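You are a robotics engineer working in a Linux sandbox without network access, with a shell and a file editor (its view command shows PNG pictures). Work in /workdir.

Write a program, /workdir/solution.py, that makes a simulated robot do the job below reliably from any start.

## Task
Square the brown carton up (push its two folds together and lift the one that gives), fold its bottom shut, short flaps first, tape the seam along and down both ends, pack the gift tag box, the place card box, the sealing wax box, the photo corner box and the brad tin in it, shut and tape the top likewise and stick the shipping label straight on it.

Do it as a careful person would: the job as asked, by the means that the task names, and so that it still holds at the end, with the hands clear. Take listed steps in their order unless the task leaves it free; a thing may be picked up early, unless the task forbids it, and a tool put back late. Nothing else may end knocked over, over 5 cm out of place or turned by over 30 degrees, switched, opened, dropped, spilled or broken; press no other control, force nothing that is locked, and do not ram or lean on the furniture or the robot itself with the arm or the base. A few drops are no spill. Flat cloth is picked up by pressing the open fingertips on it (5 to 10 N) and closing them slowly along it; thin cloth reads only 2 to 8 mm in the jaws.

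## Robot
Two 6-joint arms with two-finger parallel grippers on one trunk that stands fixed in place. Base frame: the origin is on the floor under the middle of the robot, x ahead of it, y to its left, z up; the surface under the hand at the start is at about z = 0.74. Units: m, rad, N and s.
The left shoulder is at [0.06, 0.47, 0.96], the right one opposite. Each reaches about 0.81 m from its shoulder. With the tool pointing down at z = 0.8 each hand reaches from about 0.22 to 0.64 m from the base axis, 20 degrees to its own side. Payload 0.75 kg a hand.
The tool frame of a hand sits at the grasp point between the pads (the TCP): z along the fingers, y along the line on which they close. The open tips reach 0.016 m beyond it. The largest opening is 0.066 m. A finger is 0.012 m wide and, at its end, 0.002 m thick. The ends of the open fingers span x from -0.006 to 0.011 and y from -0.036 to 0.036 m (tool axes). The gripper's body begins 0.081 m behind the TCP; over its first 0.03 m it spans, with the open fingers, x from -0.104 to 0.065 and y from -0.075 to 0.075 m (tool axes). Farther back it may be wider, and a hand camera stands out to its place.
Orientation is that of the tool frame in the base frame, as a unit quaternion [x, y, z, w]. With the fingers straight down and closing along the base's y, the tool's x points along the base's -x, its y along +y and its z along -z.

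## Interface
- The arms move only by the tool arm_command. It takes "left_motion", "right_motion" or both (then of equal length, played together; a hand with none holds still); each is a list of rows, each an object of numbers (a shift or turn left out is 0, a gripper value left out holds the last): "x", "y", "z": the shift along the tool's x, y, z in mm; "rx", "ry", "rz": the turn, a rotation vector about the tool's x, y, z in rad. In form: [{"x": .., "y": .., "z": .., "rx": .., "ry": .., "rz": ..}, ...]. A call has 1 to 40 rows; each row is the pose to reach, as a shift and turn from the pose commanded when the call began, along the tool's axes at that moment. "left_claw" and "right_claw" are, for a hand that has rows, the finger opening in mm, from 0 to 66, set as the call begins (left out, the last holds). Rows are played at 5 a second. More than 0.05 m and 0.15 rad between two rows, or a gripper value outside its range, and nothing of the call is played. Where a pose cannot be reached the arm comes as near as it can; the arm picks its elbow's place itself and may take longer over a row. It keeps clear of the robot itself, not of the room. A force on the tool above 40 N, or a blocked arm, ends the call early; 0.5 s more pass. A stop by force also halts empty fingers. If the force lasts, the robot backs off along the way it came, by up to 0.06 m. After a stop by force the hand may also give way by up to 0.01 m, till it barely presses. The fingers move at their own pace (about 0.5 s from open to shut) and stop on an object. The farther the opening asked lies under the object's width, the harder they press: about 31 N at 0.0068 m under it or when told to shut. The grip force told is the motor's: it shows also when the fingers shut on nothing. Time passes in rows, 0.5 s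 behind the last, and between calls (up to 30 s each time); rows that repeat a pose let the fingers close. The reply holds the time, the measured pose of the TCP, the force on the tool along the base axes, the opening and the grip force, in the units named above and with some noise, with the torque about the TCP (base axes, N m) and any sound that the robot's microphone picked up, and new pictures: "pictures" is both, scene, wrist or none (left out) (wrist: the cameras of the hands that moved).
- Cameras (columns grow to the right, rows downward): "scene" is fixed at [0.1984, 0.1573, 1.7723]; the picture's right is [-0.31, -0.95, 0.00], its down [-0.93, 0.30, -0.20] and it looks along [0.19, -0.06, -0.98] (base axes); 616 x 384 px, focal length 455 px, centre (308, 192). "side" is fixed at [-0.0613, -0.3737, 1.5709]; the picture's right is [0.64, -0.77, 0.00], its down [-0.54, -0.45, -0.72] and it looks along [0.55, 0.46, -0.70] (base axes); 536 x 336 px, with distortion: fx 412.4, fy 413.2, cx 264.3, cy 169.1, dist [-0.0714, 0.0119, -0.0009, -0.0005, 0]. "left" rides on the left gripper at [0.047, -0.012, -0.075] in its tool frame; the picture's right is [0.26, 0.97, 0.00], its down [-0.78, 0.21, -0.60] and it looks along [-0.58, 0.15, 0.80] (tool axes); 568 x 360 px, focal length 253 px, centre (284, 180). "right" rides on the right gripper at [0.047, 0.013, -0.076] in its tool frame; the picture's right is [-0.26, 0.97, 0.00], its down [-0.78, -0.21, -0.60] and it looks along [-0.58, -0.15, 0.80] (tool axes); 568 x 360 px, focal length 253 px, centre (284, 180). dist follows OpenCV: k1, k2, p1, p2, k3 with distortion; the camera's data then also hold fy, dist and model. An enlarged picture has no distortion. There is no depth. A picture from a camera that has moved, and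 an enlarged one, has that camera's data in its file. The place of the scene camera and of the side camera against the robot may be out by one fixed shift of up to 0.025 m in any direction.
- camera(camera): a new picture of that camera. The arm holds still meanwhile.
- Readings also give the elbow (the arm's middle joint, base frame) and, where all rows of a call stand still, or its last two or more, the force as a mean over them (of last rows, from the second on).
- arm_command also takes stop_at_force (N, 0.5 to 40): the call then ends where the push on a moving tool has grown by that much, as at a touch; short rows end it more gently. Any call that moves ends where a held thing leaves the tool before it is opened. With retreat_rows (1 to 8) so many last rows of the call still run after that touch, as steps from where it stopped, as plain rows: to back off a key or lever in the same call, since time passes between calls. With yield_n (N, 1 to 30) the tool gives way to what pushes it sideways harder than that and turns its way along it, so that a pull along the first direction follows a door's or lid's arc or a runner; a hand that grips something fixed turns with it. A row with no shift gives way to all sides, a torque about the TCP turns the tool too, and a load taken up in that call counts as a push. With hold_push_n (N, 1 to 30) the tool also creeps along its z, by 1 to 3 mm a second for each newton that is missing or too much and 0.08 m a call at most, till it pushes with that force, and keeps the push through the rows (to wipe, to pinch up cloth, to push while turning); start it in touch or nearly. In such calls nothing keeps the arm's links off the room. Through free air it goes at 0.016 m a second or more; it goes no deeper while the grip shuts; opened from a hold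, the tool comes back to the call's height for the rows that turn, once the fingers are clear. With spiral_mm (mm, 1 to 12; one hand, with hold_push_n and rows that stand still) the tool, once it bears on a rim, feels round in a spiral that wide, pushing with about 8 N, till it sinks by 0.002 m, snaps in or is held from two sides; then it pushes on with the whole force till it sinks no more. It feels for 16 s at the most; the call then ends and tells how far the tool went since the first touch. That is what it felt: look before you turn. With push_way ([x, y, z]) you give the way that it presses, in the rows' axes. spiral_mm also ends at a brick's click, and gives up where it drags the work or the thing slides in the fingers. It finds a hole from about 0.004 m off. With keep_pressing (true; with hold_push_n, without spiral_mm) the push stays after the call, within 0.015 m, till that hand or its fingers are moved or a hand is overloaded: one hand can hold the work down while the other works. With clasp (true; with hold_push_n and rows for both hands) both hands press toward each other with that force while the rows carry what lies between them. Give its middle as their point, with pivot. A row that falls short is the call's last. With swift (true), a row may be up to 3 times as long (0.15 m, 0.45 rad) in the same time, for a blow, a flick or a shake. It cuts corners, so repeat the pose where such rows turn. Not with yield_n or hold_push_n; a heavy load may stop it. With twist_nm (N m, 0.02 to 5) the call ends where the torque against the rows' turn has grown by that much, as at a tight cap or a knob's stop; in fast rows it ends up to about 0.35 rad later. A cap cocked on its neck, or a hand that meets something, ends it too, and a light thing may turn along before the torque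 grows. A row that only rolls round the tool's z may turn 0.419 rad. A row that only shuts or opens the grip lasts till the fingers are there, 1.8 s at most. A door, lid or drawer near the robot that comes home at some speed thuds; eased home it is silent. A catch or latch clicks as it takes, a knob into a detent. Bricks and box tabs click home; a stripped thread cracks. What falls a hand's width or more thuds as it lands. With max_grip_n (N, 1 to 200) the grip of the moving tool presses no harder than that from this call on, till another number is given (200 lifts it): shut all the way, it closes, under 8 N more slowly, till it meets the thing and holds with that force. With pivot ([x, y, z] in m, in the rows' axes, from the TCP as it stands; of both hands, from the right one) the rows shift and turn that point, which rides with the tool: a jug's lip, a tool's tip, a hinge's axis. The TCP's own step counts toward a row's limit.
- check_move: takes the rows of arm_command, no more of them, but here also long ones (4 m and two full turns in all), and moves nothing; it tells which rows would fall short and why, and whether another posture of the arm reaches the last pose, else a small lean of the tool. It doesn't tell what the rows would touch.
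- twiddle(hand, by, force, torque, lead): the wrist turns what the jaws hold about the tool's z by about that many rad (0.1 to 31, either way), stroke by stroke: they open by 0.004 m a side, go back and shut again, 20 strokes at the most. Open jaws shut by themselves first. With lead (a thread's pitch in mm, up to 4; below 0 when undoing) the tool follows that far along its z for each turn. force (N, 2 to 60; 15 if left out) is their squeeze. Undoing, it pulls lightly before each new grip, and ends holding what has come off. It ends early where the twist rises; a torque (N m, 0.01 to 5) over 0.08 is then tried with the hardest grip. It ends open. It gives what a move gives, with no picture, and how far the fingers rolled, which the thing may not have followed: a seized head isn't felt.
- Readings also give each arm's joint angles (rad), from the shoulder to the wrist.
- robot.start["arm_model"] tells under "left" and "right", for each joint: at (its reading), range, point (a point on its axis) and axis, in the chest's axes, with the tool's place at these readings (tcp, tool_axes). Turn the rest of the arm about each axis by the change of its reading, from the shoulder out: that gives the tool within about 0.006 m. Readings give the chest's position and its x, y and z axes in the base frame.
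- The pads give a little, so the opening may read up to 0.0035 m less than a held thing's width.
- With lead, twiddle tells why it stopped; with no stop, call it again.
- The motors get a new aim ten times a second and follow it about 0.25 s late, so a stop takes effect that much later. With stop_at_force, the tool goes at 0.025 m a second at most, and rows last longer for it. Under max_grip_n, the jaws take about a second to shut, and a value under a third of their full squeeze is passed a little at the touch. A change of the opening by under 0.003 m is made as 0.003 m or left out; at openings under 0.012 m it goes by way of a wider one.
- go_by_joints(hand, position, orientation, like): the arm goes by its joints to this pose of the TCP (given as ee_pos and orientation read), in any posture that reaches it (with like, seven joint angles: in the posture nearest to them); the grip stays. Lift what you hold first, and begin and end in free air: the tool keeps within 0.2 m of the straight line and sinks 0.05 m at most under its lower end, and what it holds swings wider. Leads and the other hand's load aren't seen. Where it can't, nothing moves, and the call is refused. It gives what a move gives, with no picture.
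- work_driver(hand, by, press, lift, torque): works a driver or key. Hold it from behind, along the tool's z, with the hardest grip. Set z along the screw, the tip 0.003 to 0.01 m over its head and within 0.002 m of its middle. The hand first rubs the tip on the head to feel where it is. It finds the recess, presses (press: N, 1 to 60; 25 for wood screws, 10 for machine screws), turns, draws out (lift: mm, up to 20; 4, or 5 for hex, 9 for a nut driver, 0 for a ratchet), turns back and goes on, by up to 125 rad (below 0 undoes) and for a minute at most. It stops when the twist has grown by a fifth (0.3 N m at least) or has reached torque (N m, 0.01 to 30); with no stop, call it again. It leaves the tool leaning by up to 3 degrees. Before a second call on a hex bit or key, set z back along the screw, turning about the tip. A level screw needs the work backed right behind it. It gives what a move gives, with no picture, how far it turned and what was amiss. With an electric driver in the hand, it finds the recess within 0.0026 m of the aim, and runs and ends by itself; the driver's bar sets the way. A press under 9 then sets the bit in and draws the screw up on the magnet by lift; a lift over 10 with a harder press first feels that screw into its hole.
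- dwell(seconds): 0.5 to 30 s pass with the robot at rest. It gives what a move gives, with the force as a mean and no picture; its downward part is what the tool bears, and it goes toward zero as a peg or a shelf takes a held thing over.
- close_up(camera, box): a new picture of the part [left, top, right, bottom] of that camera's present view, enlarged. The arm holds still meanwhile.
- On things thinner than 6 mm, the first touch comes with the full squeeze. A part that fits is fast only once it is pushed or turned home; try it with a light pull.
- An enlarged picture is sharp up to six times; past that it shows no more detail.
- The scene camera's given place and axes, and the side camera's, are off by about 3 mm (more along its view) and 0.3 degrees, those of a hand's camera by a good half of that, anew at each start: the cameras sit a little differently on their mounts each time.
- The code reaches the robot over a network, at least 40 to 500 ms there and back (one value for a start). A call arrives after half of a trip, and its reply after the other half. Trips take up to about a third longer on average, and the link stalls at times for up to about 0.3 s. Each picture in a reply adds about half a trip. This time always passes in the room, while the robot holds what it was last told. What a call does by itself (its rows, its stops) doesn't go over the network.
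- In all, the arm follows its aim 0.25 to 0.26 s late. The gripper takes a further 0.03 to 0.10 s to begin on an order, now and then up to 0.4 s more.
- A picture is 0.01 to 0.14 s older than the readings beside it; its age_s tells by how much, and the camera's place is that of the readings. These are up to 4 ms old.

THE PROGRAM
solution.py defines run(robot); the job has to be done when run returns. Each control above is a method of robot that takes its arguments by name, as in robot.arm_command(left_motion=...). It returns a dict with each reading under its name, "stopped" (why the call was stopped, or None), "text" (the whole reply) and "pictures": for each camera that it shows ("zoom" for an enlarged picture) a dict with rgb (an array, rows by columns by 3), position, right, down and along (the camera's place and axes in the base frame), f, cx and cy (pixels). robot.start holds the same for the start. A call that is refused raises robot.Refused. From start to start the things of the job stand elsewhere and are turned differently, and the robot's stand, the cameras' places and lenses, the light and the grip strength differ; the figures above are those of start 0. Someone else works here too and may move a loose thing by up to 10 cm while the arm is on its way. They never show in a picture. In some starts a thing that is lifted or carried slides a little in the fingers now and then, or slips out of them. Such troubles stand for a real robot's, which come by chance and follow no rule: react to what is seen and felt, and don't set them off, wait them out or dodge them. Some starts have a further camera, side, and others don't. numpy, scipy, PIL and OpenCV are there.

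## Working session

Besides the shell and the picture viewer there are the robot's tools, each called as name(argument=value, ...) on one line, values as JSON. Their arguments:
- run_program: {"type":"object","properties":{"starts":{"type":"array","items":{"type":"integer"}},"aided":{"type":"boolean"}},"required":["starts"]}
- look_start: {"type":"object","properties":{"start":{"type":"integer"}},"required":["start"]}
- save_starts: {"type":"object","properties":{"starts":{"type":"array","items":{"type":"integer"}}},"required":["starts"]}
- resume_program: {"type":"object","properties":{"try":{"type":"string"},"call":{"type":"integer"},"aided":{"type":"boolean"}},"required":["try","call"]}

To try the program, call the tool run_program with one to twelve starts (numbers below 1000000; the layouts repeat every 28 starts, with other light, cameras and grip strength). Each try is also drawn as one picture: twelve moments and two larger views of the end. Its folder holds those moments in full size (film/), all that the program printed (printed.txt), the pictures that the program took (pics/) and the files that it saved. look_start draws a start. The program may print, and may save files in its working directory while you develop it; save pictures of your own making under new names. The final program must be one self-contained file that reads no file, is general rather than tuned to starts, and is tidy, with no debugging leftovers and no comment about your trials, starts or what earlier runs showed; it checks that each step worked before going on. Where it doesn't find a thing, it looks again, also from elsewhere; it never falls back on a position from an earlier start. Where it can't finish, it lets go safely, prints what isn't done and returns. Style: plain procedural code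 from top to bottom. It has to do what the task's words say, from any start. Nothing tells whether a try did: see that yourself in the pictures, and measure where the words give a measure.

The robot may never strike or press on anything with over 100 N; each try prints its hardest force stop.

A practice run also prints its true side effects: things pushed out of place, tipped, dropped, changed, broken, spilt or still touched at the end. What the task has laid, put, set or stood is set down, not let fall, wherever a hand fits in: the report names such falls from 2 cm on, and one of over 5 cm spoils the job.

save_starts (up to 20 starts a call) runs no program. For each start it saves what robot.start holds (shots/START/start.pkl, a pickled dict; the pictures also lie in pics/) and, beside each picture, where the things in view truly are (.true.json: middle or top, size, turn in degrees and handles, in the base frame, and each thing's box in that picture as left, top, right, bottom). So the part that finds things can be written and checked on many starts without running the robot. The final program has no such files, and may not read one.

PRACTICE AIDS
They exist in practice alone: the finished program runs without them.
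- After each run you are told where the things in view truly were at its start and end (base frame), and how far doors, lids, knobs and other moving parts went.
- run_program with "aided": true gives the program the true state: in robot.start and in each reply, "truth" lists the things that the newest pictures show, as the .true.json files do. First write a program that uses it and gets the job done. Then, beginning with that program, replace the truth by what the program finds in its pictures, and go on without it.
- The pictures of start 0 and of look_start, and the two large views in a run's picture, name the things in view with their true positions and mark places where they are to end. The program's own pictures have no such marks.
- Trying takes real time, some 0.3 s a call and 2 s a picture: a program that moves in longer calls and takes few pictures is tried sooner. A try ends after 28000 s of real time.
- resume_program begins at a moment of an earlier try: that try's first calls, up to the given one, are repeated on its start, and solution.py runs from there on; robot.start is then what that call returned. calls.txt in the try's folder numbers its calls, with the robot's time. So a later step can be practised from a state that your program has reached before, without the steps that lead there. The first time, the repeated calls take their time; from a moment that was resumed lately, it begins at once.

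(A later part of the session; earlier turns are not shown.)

```bash
cd /workdir; cat src/p4_seeing.py
```

```text
# ------------------------------------------------------------------ seeing

SPOT = {}       # for each thing, where it was last seen: x, y and turn in degrees
PALETTE = dict(grey=(0.04, -0.08), card=(0.26, -0.4), wood=(0.53, -0.63), orange=(0.45, -1.0), mat=(-0.35, -0.27),
               green=(-0.17, -0.36), pink=(0.21, -0.03), red=(0.85, -0.2), blue=(-0.22, 0.24))
# For each thing to pack: length, width, height and the colours of its box.
ITEMS = {'place card box': (0.095, 0.055, 0.03, 'pink red'), 'gift tag box': (0.09, 0.052, 0.028, 'green mat'),
         'sealing wax box': (0.1, 0.04, 0.024, 'red'), 'photo corner box': (0.06, 0.045, 0.026, 'blue'),
         'brad tin': (0.046, 0.046, 0.022, 'card wood orange')}
TRAY_FLOOR, LABEL_HEIGHT, GUN_MIDDLE = 0.745, 0.815, 0.769
LENGTH, BREADTH, HEIGHT, FLAP = 0.227, 0.153, 0.096, (0.076, 0.072)
# For each way the carton rests: the turn of its axes (length, breadth, toward the open end) and its middle's height.
STANCES = {'lying': (rot(X, -np.pi / 2), TABLE + BREADTH / 2 + 0.001), 'inverted': (np.eye(3), 0.864), 'upright': (np.eye(3), 0.791)}


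def share(picture, names):
    """For each pixel, how far it has one of the named colours, from 0 to 1."""
    if 'shares' not in picture:
        red, blue, light = colours(picture)
        far = np.array([(red - r) ** 2 + (blue - b) ** 2 for r, b in PALETTE.values()])
        weight = np.exp((far.min(0) - far) / 0.015)
        lit = np.clip((light - 3.2) / 0.4, 0, 1)
        shares = picture['shares'] = dict(zip(PALETTE, weight / weight.sum(0) * lit))
        bright = np.clip((light - 4.75) / 0.3, 0, 1)
        shares['white'] = shares['grey'] * bright
        shares['dark'] = 1 - lit + (shares['grey'] + shares['pink']) * (1 - bright)
        shares['pink'] = shares['pink'] * bright
    return sum(picture['shares'][name] for name in names.split())


def clue(picture, names):
    """For each pixel: 1 where it has one of these colours, -1 where it hasn't, 0 where the robot may hide it."""
    return 2 * share(picture, names) - 1 + (0 if 'dark' in names else share(picture, 'dark'))


def paint(picture, parts):
    """An image of which part shows where. A part is (number, points of a convex body); later ones cover earlier ones."""
    image = np.zeros(picture['rgb'].shape[:2], np.uint8)
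    for number, points in parts:
        cv2.fillConvexPoly(image, cv2.convexHull(np.round(16 * project(picture, points)).astype(np.int32)), number, shift=4)
    return image


def agreement(picture, parts, clues):
    """How well the parts agree with the clues, one for each number: in sum, and as a mean from -1 to 1."""
    image = paint(picture, parts)
    u, v, w, h = cv2.boundingRect(image)
    image = image[v:v + h, u:u + w]
    total = sum(float(field[v:v + h, u:u + w][image == k + 1].sum()) for k, field in enumerate(clues))
    return total, total / max(np.count_nonzero(image), 1)


def climb(score, x, steps, rounds=5):
    """Search from x for the highest score, in ever finer steps."""
    x = np.array(x, float)
    best = score(x)
    for moves in (np.diag(steps)[np.flatnonzero(steps)] / 2 ** k for k in range(rounds)):
        for _ in range(15):
            start = x
            for move in list(moves) + [None]:
                for trial in [2 * x - start] if move is None else [x + move, x - move]:
                    value = score(trial)
                    if value > best:
                        best, x = value, trial
                        break
            if x is start:
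                break
    return x


def on_plane(picture, pixels, z):
    """The points at this height that show at these pixels."""
    C = picture['pose']
    d = ((np.asarray(pixels) - picture['centre']) / picture['f']) @ C[:3, :2].T + C[:3, 2]
    return C[:3, 3] + d * (z - C[2, 3]) / np.minimum(d[..., 2:], -0.01)


def scan(picture, model, clues, guess, reach, turns):
    """The place within reach of the guess, and the turn, at which a model agrees best with the clues."""
    found = []
    small = [cv2.resize(field.astype(np.float32), None, fx=0.5, fy=0.5, interpolation=cv2.INTER_AREA) for field in clues]
    z = np.mean(model(guess)[-1][1][:, 2])
    middle = on_plane(picture, np.array(picture['rgb'].shape[1::-1]) / 2, z)
    for turn in turns:
        image = paint(picture, model(np.r_[middle[:2], guess[2] + turn, guess[3:]]))[::2, ::2]
        u, v, w, h = cv2.boundingRect(image)
        anchor = np.clip((project(picture, middle) / 2 - [u, v]).astype(int), 0, [w - 1, h - 1])
        score = sum(cv2.filter2D(field, -1, (image[v:v + h, u:u + w] == k + 1).astype(np.float32), anchor=tuple(anchor.tolist()),
                                 borderType=cv2.BORDER_CONSTANT) for k, field in enumerate(small))
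        spots = on_plane(picture, 2 * np.stack(np.indices(score.shape)[::-1], -1), z)[..., :2]
        score[np.linalg.norm(spots - guess[:2], axis=2) > reach] = -1e9
        found.append((score.max(), np.r_[spots.reshape(-1, 2)[score.argmax()], guess[2] + turn, guess[3:]]))
    return max(found, key=lambda option: option[0])[1]


def disc(x, y, radius, heights):
    return np.array([[x + radius * np.cos(a), y + radius * np.sin(a), z] for a in np.arange(16) * np.pi / 8 for z in heights])


def shape_of(name):
    """A thing's parts in its own frame, and the colours that they show in."""
    if name == 'tape gun':
        return [(1, corners((-0.19, -0.062), (-0.037, -0.017), (0.757, 0.781))), (2, disc(0, 0, 0.053, (0.748, 0.797))),
                (1, disc(0, 0, 0.037, (0.798,)))], ['blue', 'orange wood card']
    if name == 'label':
        return [(1, corners((-0.025, 0.08), (-0.052, 0.052), (LABEL_HEIGHT,))),
                (2, corners((-0.057, 0.057), (-0.038, 0.038), (LABEL_HEIGHT,)))], ['dark', 'white']
    if name == 'tray':
        return [(1, corners((-0.145, 0.145), (-0.1, 0.1), (TABLE, 0.751)))], ['card white pink red blue green']
    length, breadth, height, paints = ITEMS[name]
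    a, b, top = length / 2, breadth / 2, TRAY_FLOOR + height
    if length == breadth:
        return [(1, disc(0, 0, a + 0.01, (top,))), (2, disc(0, 0, a - 0.0055, (top,)))], [paints, 'white']
    return [(1, corners((-a, a), (-b, b), (TRAY_FLOOR, top))),
            (2, corners((0.0065 - a, a - 0.0065), (0.0065 - b, b - 0.0065), (top,)))], [paints, 'white']


def find(name, picture, guess, reach=0.0, swing=0):
    """Where a thing is in a picture, within reach and swing of the guess, and how well it matches there."""
    parts, paints = shape_of(name)
    clues = [clue(picture, names) for names in paints]

    def model(spot):
        return [(number, apply(placed(spot), points)) for number, points in parts]

    if reach:
        guess = scan(picture, model, clues, np.array(guess, float), reach, np.arange(-swing, swing + 1, 8))
    spot = climb(lambda x: agreement(picture, model(x), clues)[0], guess, [0.004, 0.004, 4 * (name != 'brad tin')])
    return spot, agreement(picture, model(spot), clues)[1]


def around(spot, reach, top=0.8):
    return corners(spot[0] + np.array([-reach, reach]), spot[1] + np.array([-reach, reach]), (TABLE, top))


def part_of(spot, x, y, a, b, top, turn=0):
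    """A box to keep clear of, given in the frame of a thing."""
    return (*apply(placed(spot), [x, y, 0])[:2], spot[2] + turn), a, b, top


def remember(name, spot):
    SPOT[name] = np.array(spot, float)
    if name == 'tape gun':
        BLOCKS[name] = [part_of(spot, 0, 0, 0.052, 0.022, 0.802, turn) for turn in (0, 45, 90, 135)] + [
            part_of(spot, -0.126, -0.027, 0.066, 0.012, 0.784), part_of(spot, 0.075, -0.043, 0.045, 0.03, 0.798)]
    elif name == 'label':
        BLOCKS['feeder'] = [part_of(spot, 0.026, 0, 0.062, 0.062, LABEL_HEIGHT)]
    elif name == 'tray':
        BLOCKS[name] = [part_of(spot, 0, 0, 0.145, 0.1, 0.752)]
    else:
        length, breadth, height, _ = ITEMS[name]
        BLOCKS[name] = [part_of(spot, 0, 0, length / 2, breadth / 2, TRAY_FLOOR + height)]


def look_for(name, guess=None, reach=0.13, swing=40):
    """Find a thing with the scene camera: first widely, then close up; if need be once more, with the hands away."""
    guess = SPOT[name] if guess is None else guess
    size = np.abs(np.vstack([points for _, points in shape_of(name)[0]])[:, :2]).max()
    for wider in (0, 0.1):
        spot = find(name, look_at(around(guess, reach + wider + size / 2), 0), guess, reach + wider, swing)[0]
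        picture = look_at(np.vstack([apply(placed(spot), points) for _, points in shape_of(name)[0]]), 0.04)
        spot, match = find(name, picture, spot, 0.03, 8)
        if match > 0.3:
            return remember(name, spot)
        park(*[hand for hand in SIDE if not len(ARM[hand]['held'])])
    raise Failed(f'the {name} is not to be seen')


def apart(a, b):
    """How far two spots are from each other, a degree counting as 2 mm."""
    return np.linalg.norm(np.subtract(a[:2], b[:2])) + 0.002 * abs(a[2] - b[2])


def still_in_view(name, hand):
    """From over a thing, see with the hand's camera whether it has stayed where it was."""
    spot, match = find(name, take(hand), SPOT[name])
    return match > 0.3 and apart(spot, SPOT[name]) < 0.016


def find_leaflet():
    """Keep clear of the leaflet that stands on the far side of the mat: all that is white there."""
    mat = STATE['mat']
    picture = CAMERA['scene']['whole']
    spots = corners(mat[0] + np.arange(0.05, 0.3, 0.005), mat[1] + np.arange(-0.24, 0.24, 0.005), (TABLE,))
    white = spots[sample(picture, ndimage.minimum_filter(share(picture, 'white'), 3), spots) > 0.5]
    if len(white) < 50:
        return
    near, turn = max((np.percentile((white[:, :2] - mat) @ heading(t)[:2], 0.5), t) for t in range(-30, 31, 3))
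    BLOCKS['leaflet'] = [part_of((*mat, turn), near + 0.1 + 0.3 * rise, 0, 0.1, 0.22, TABLE + rise + 0.09) for rise in (0, 0.09, 0.18)]


def carton_parts(stance, x):
    """The carton's panels. x holds its spot, the angle between its walls and how far each flap of the open end is shut."""
    if stance == 'flat':
        return [(1, apply(placed(x), corners((-0.185, 0.185), (-0.123, 0.123), (TABLE, TABLE + 0.009))))]
    axes, middle = STANCES[stance]
    side = BREADTH * heading(min(x[3], 91) if stance == 'lying' else x[3])
    ring = np.array([-LENGTH * X - side, LENGTH * X - side, LENGTH * X + side, -LENGTH * X + side]) / 2
    T = placed(x, middle - (stance == 'lying') * (BREADTH - side[1]) / 2) @ pose([0, 0, 0], axes)
    panels = []
    for k in range(4):
        edge = ring[[k, (k + 1) % 4]]
        inward = np.cross(Z, unit(edge[1] - edge[0]))
        hinge = edge + 0.004 * unit(edge[1] - edge[0]) * [[1], [-1]]
        panels.append(np.vstack([edge + HEIGHT / 2 * Z, edge - HEIGHT / 2 * Z]))
        for end, angle in ((1, x[4 + k] * DEG), (-1, np.pi / 2 * STATE['taped'])):
            out = FLAP[k % 2] * (end * Z * np.cos(angle) + inward * np.sin(angle))
            panels.append(np.vstack([hinge, hinge + out]) + end * HEIGHT / 2 * Z)
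    return [(1, apply(T, panel)) for panel in panels]


def card_clue(picture):
    """Where a picture shows the carton. Before the mat, all that is brown is taken for it."""
    mat = paint(picture, [(1, corners(*[m + np.array([0.01 - s / 2, s / 2 - 0.01]) for m, s in zip(STATE['mat'], MAT_SIZE)], (TABLE,)))])
    others = paint(picture, [(1, apply(placed(spot), corners((-a - 0.004, a + 0.004), (-b - 0.004, b + 0.004), (TABLE, top))))
                             for name in ('tray', 'tape gun') for spot, a, b, top in BLOCKS.get(name, [])])
    first = CAMERA['scene']['whole']
    behind = sample(first, share(first, 'card'), on_plane(picture, np.stack(np.indices(mat.shape)[::-1], -1), TABLE))
    brown = np.where(mat, share(picture, 'card wood orange'), share(picture, 'card') * (1 - behind) - 0.4 * share(picture, 'wood'))
    return brown * (others == 0) - share(picture, 'mat green blue') - 0.5 * share(picture, 'white')


def fit_carton(pictures, stance, guess, reach, swing):
    """The carton's spot, wall angle and flap angles in these pictures, and how well it matches there: as a mean and in sum."""
    clues = [[card_clue(picture)] for picture in pictures]
    area = sum(np.count_nonzero(paint(picture, carton_parts(stance, guess))) for picture in pictures)
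    spread = np.array([10] + [20] * 4)

    def score(x):
        if abs(x[2] - guess[2]) > swing + 15:
            return -np.inf
        parts = carton_parts(stance, x)
        seen = sum(agreement(picture, parts, fields)[0] for picture, fields in zip(pictures, clues))
        return seen / area - 0.002 * np.sum(((x - guess)[3:] / spread) ** 2)

    x = guess
    if reach:
        x = scan(pictures[0], lambda y: carton_parts(stance, y), clues[0], guess, reach, np.arange(-swing, swing + 1, 6))
    x = climb(score, x, [0.008, 0.008, 4] + [0] * 5, 2)
    x = climb(score, x, [0.004, 0.004, 2] + [8 * (stance != 'flat')] * 5, 4)
    total, match = agreement(pictures[0], carton_parts(stance, x), clues[0])
    return x, match, total


def at(spot, along, across, z):
    """A point given along the carton (to the left), across it (away from the robot) and by its height."""
    return np.r_[spot[:2], z] + along * heading(spot[2]) + across * heading(spot[2] - 90)


def expect_carton(stance, spot, flaps=None, wall=90):
    """Note how the carton rests. Its flaps count from the right-hand wall's end on: long, short, long, short."""
    SPOT['carton'] = np.r_[spot[:3], wall, SPOT['carton'][4:] if flaps is None else flaps]
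    STATE['stance'] = stance
    body = apply(inverse(placed(spot)), np.vstack([points for _, points in carton_parts(stance, SPOT['carton'])]))
    low, high = body.min(0), body.max(0)
    BLOCKS['carton'] = [part_of(spot, *(low + high)[:2] / 2, *(high - low)[:2] / 2, high[2])]


def see_carton(reach=0.12, swing=18, walls=()):
    """Find the carton near where it is expected. Gives its spot, its walls' angle and its flaps' angles."""
    stance, guess = STATE['stance'], SPOT['carton']
    for wider in (0, 0.1):
        picture = look_at(around(guess, 0.14 + reach / 2 + wider, BLOCKS['carton'][0][3]), 0)
        seen, match, _ = max((fit_carton([picture], stance, np.r_[guess[:3], wall, guess[4:]], reach + wider, swing + 300 * wider)
                              for wall in walls or guess[3:4]), key=lambda fit: fit[2])
        if np.linalg.norm((seen - guess)[:2]) > 0.04:
            picture = look_at(around(seen, 0.18, BLOCKS['carton'][0][3]), 0)
            seen, match, _ = fit_carton([picture], stance, np.r_[seen[:4], guess[4:]], 0, 0)
        if match > 0.35:
            expect_carton(stance, seen, wall=seen[3])
            return seen
        park(*[hand for hand in SIDE if not len(ARM[hand]['held'])])
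    raise Failed('the carton is not to be seen')


def look_round():
    """Find all the things of the job."""
    x, y = STATE['mat']
    STATE['taped'] = False
    look_for('tape gun', (x, y - 0.28, 0), 0.2)
    look_for('label', (x - 0.05, y - 0.45, 0), 0.2, 56)
    picture = look_at(around((x - 0.03, y + 0.35), 0.2), 0)
    for name in ITEMS:
        remember(name, find(name, picture, (x - 0.03, y + 0.35, 0), 0.22, 40)[0])
    remember('tray', find('tray', picture, np.r_[np.median([SPOT[name][:2] for name in ITEMS], 0), 0], 0.08, 16)[0])
    find_leaflet()
    del BLOCKS['unknown']
    expect_carton('flat', (x - 0.04, y, 90), np.zeros(4))
    see_carton(0.2, 42)
```

```bash
cd /workdir; cat src/p5_carton.py src/p6_flaps.py
```

```text
# ------------------------------------------------------------------ squaring and turning the carton

PLACE = {}      # where on the table each part of the job is done


def come_near(ways, opening):
    """Bring both hands to the start of their ways, which is in free air."""
    for hand, way in ways.items():
        approach(hand, way)
    jaws(left=opening, right=opening)


def still_there():
    """With the hands near it, see whether the carton has stayed where it was."""
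    before = SPOT['carton']
    return apart(see_carton(), before) < 0.012


def rise(*hands, by=0.1):
    for hand in hands:
        push(hand, np.zeros(3))
    go(**{hand: shifted(aim(hand), by * Z) for hand in hands})


def clasp(spot, across, z, turned, off):
    """Both hands flat on the carton's end walls, so far off them, having turned it away from the robot by so much."""
    a = heading(spot[2])
    forth = rot(a, turned * DEG) @ heading(spot[2] - 90)
    poses = {}
    for hand, side in SIDE.items():
        R = frame(-side * a * np.cos(10 * DEG) + forth * np.sin(10 * DEG), forth)
        poses[hand] = pose(at(spot, side * (LENGTH / 2 + off), across, z) - R @ [-0.004, 0, 0.015], R)
    return poses


def clasp_spare(spot, across, z):
    ways = together([clasp(spot, across, z, 0, 0.02), clasp(spot, across, z, 0, -0.008), clasp(spot, across, 0.915, 90, 0)])
    return min(spare(hand, way, 0.046, ('carton',)) for hand, way in ways.items())


def plan_middle():
    """Choose the place between the tray and the tape gun where the carton is turned over."""
    near = max(STATE['mat'][0] - MAT_SIZE[0] / 2 + 0.08, 0.4)
    spots = [np.array([x, SPOT['tray'][1] - y, 90]) for x in near + np.arange(0, 0.07, 0.02) for y in np.arange(0.24, 0.33, 0.01)]
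    PLACE['middle'] = max(spots, key=lambda spot: clasp_spare(spot, 0, 0.853) - 0.5 * spot[0])


def floor_room(spot):
    """How far the carton would be from the other things if it stood at this spot."""
    a, b = (0.185, 0.123) if STATE['stance'] == 'flat' else (LENGTH / 2, BREADTH / 2)
    return clearance(apply(placed(spot), shell((-a, a), (-b, b), (0.745, 0.746), 0.03)), ('table', 'carton'))


def floor_path(goal):
    """Spots from the carton's place to the goal that keep it clear of the other things."""
    spot, t = SPOT['carton'][:3], np.linspace(0, 1, 9)[:, None]
    paths = [spot + (goal - spot) * np.minimum(1, t * pace) for pace in ([1, 1, 1], [1, 1, 2], [2, 2, 1])]
    return max(paths, key=lambda path: min(0.02, *map(floor_room, path[1:])))


def slide_flat(goal):
    """Press two fingertips on the flat carton and slide it to the goal."""
    path, ways = floor_path(goal), {}
    for hand, side in SIDE.items():
        points = [at(step, 0.07 * side, 0, TABLE + 0.014) for step in path]
        points = [points[0] + 0.06 * Z, points[0] + 0.012 * Z] + points
        ways[hand] = choose(hand, [[touch(p, tool(bearing(points[6] - SHOULDER[hand]) + turn, tilt)) for p in points]
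                                   for tilt in (25, 35, 45) for turn in (0, 20 * side)], 0, ('table', 'carton'))
        approach(hand, ways[hand])
    jaws(left=0, right=0)
    if not still_there():
        return
    go(**{hand: way[1] for hand, way in ways.items()})
    for hand in SIDE:
        push(hand, -6 * Z)
    go(0.008, **{hand: way[2] for hand, way in ways.items()})
    go(0.012, **{hand: way[3:] for hand, way in ways.items()})
    behind = {hand: (aim(hand) - actual(hand))[:3, 3] * [1, 1, 0] for hand in SIDE}
    go(0.012, **{hand: shifted(aim(hand), np.clip(behind[hand], -0.015, 0.015)) for hand in SIDE})
    rise(*SIDE, by=0.08)
    expect_carton('flat', goal)


def fold_tool(spot, hand, tilt, turn=0):
    return tool(spot[2] + 90 + 90 * SIDE[hand] + turn, tilt, -90 * SIDE[hand])


def folds(spot, angle, squeeze=0.0, slid=0.0, height=0.7488):
    """Where the fingertips hold the two folds with the walls at this angle, if they aim into them by squeeze."""
    across, sunk = -0.025 - squeeze / 2, np.interp(angle, (20, 60, 100, 130), (0, 0.005, 0.005, 0))
    low = TABLE + np.interp(angle, (25, 70), (0.0025, 0.0055))
    high = max(height, 0.7435 - sunk + 0.15 * np.sin(angle * DEG))
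    return dict(left=at(spot, 0.18 + slid - squeeze, across, low + squeeze / 5),
                right=at(spot, -0.042 + slid + squeeze - 0.15 * np.cos(angle * DEG), across, high + squeeze / 5))


def fold_ways(spot, hand, angle=0, height=0.7488):
    """Ways for a hand to come down beside its fold."""
    p = folds(spot, angle, -0.012 * (angle > 0), 0, height)[hand] + 0.012 * (hand == 'left') * heading(spot[2])
    return [[tip(p + up * Z, fold_tool(spot, hand, tilt, turn)) for up in (0.08, 0.014, 0)]
            for turn in (0, 15 * SIDE[hand]) for tilt in ((33, 30) if hand == 'left' else (30, 26))]


def fold_room(spot):
    return min(floor_room(spot), *[room(hand, fold_ways(spot, hand)[1][2:], 0, ('table', 'carton')) for hand in SIDE])


def open_out(height):
    """Push the two folds together, lift the right one, which gives, and take it well over the top, as it springs back."""
    spot, start = SPOT['carton'][:3], SPOT['carton'][3] * (STATE['stance'] == 'lying')
    if start:
        spot = np.r_[at(spot, 0.075 * np.cos(start * DEG) - 0.07, 0, 0)[:2], spot[2]]
    a, drift = heading(spot[2]), np.clip(PLACE['middle'][1] - spot[1] - 0.07, -0.06, 0) * (start < 60)
    ways = {hand: choose(hand, fold_ways(spot, hand, start, height), 0, ('table', 'carton'), 0.04) for hand in SIDE}
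    high = choose('right', [[tip(folds(spot, angle, 0, drift)['right'], fold_tool(spot, 'right', 45, turn)) for angle in (90, 140)]
                            for turn in (0, -15, -30)], 0, ('carton',))[0]

    def hands(angles, squeezes):
        stations = []
        for angle, squeeze in np.broadcast(angles, squeezes):
            tips = folds(spot, angle, squeeze / 1000, drift * np.interp(angle, (60, 90), (0, 1)), height)
            lean = between(ways['right'][-1], high, np.interp(angle, (max(start, 30), 130), (0, 1)))
            stations.append(dict(left=tip(tips['left'], ways['left'][-1][:3, :3]), right=tip(tips['right'], lean[:3, :3])))
        return together(stations)

    def span():
        return np.linalg.norm(apply(actual('left'), FINGERTIP) - apply(actual('right'), FINGERTIP))

    approach('left', ways['left'])
    approach('right', ways['right'] + hands([90, 140], 0)['right'])
    jaws(left=0, right=0)
    if not still_there():
        return
    go(0.015, **{hand: way[1] for hand, way in ways.items()})
    let_down(0.005, **{hand: way[2] for hand, way in ways.items()})
    if not start:
        go(0.004, left=hands([0], 4)['left'])
        go(0.005, **hands([0], 14))
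        flat = span()
        go(0.01, **hands([4, 6, 8, 10, 12, 15, 18, 21, 25], [15, 16, 17, 18, 18, 15, 12, 10, 8]))
        if not 0.004 < flat - span() < 0.015:
            go(0.01, **hands([15, 8, 3, 0, 0], [10, 10, 10, 6, -3]))
            return rise(*SIDE, by=0.08)
    go(0.012, **hands(np.r_[np.arange(start or 29, 94, 3), 95], 4))
    go(0.02, left=[shifted(aim('left'), 0.01 * a + 0.03 * Z), shifted(aim('left'), 0.14 * a + 0.18 * Z)])
    go(0.015, right=hands([*range(100, 141, 5), 140, *range(135, 94, -5)], 2)['right']
       + [shifted(hands([92], 0)['right'][0], 0.05 * Z - 0.02 * a)])
    expect_carton('lying', np.r_[at(spot, 0.06 + drift, 0, 0)[:2], spot[2]], wall=80)


def square_up():
    plan_middle()
    x = PLACE['middle'][0]
    goal = max((np.array([x, y, 90]) for y in SPOT['tray'][1] - np.arange(0.3, 0.37, 0.005)),
               key=lambda spot: fold_room(spot) + 0.1 * floor_room(spot))
    for height in (0.7488, 0.7488, 0.7503, 0.7473, 0.7488, 0.7515, 0.746):
        for _ in range(4 * (STATE['stance'] == 'flat')):
            if apart(SPOT['carton'], goal) < 0.02 and fold_room(SPOT['carton']) > min(0.005, fold_room(goal) - 0.002):
                break
            slide_flat(goal)
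            see_carton()
        open_out(height)
        park()
        if STATE['stance'] == 'flat':
            see_carton()
            continue
        seen = see_carton(walls=(80, 55, 30, 8))
        if seen[3] > 70:
            return
        if seen[3] < 10:
            expect_carton('flat', seen)
            see_carton()
    raise Failed('the carton did not open out')


def turn_over(across, z, goal, goal_z, top):
    """Clasp the carton by its end walls and give it a quarter turn. The goal is where the clasped points end up."""
    for _ in range(3):
        spot = SPOT['carton'][:3]
        start = np.r_[at(spot, 0, across, 0)[:2], spot[2]]
        stations = [clasp(start, 0, z + 0.12, 0, 0.04), clasp(start, 0, z, 0, 0.024), clasp(start, 0, z, 0, -0.008),
                    clasp(start, 0, top, 0, -0.008)]
        stations += [clasp(start + (goal - start) * t / 90, 0, top, t, -0.008) for t in range(5, 91, 5)]
        stations += [clasp(goal, 0, goal_z, 90, -0.008), clasp(goal, 0, goal_z, 90, 0.025), clasp(goal, 0, goal_z + 0.13, 90, 0.04)]
        come_near(together(stations), 0.046)
        if still_there():
            break
    go(**stations[1])
    settle(*SIDE)
    go(0.005, **stations[2])
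    go(0.015, **together(stations[3:-3]))
    go(0.008, **together(stations[-3:-1]))
    go(**stations[-1])
    park()


def stand_on_top():
    goal = PLACE['middle']
    turn_over(0, 0.853, goal + [0.025, 0, 0], 0.864, 0.92)
    expect_carton('inverted', goal - [0.01, 0, 0])
    see_carton()


# ------------------------------------------------------------------ folding the flaps

def on_top(spot, along, across, up):
    """A point given along and across the carton, and by its height over the shut flaps."""
    return at(spot, along, across, STANCES[STATE['stance']][1] + 0.0495 + up)


def drag_way(path):
    """The left hand pinches the near long flap, takes the carton along the path and leaves it."""
    way = [tip(on_top(spot, 0.02, -0.075, 0.045), tool(spot[2] + 180, 45)) for spot in path]
    return [shifted(way[0], 0.07 * Z)] + way + [shifted(way[-1], 0.07 * Z)]


def drag_to(goal):
    for _ in range(5):
        if apart(SPOT['carton'], goal) < 0.018:
            return
        way = drag_way(floor_path(goal))
        approach('left', way, 0.04)
        if not still_there():
            continue
        go(0.015, left=way[1])
        settle('left')
        jaws(left=0)
        go(0.01, 0.05, left=way[2:-1])
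        settle('left')
        jaws(left=0.03)
        go(0.02, left=way[-1])
        expect_carton(STATE['stance'], goal)
        park('left')
        see_carton()
    raise Failed('the carton could not be moved to where it is taped')


def crease_ways(spot, hand):
    """Ways for a hand to fold its short flap in with one finger, until both fingers stand astride the end wall."""
    arc = np.arange(0, 131, 10) * DEG
    inner = [(0.16, 0.11), (0.135, 0.04), *zip(0.11 - 0.042 * np.sin(arc) + 0.008 * np.cos(arc), 0.042 * np.cos(arc)),
             (0.075, -0.029), (0.075, 0.11)]
    return [[tip(on_top(spot, SIDE[hand] * (along + 0.033), 0.01 + 0.001 * tilt, up), tool(spot[2] - 90, tilt))
             for along, up in inner] for tilt in (10, 18, 25)]


def fold_short_flaps():
    """Fold both short flaps in and crease them against the end walls, so that they stay down."""
    for _ in range(3):
        ways = {hand: choose(hand, crease_ways(SPOT['carton'], hand), 0.066, ('carton',)) for hand in SIDE}
        come_near(ways, 0.066)
        if still_there():
            break
    go(0.02, **{hand: way[1] for hand, way in ways.items()})
    go(0.009, **{hand: way[2:-1] for hand, way in ways.items()})
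    settle(*SIDE)
    jaws(left=0.016, right=0.016)
    jaws(left=0.011, right=0.011)
    jaws(left=0.066, right=0.066)
    go(0.02, **{hand: way[-1] for hand, way in ways.items()})
    expect_carton(STATE['stance'], SPOT['carton'], SPOT['carton'][4:] * [1, 0, 1, 0] + [0, 90, 0, 90])


def long_flap_way(spot, hand, angles):
    """A fingertip on a long flap, the left hand's on the far one, as it goes through these angles."""
    side, arc = SIDE[hand], np.array(angles) * DEG
    outer = [(0.12, 0.12), (0.1, 0.058), *zip(0.075 - 0.058 * np.sin(arc) + 0.004 * np.cos(arc), 0.058 * np.cos(arc) + 0.004 * np.sin(arc))]
    return [tip(on_top(spot, 0, side * across, up), tool(spot[2] + 25 + 90 * side, 48)) for across, up in outer]


def fold_long_flaps():
    """Fold both long flaps down together. Tells whether they went all the way."""
    for _ in range(3):
        ways = {hand: long_flap_way(SPOT['carton'], hand, range(0, 96, 5)) for hand in SIDE}
        come_near(ways, 0)
        if still_there():
            break
    go(0.02, **{hand: way[1] for hand, way in ways.items()})
    go(0.01, **{hand: way[2:] for hand, way in ways.items()})
    short = max(gap(actual(hand), aim(hand))[0] for hand in SIDE)
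    go(0.02, **{hand: way[-3:5:-2] + way[:1] for hand, way in ways.items()})
    expect_carton(STATE['stance'], SPOT['carton'], [45, 90, 45, 90])
    park()
    return short < 0.014 and see_carton()[[4, 6]].min() > 28


def fold_shut():
    plan_taping()
    drag_to(PLACE['taping'])
    for _ in range(3):
        fold_short_flaps()
        park()
        see_carton()
        if fold_long_flaps():
            return
    raise Failed('the flaps do not go down')
```

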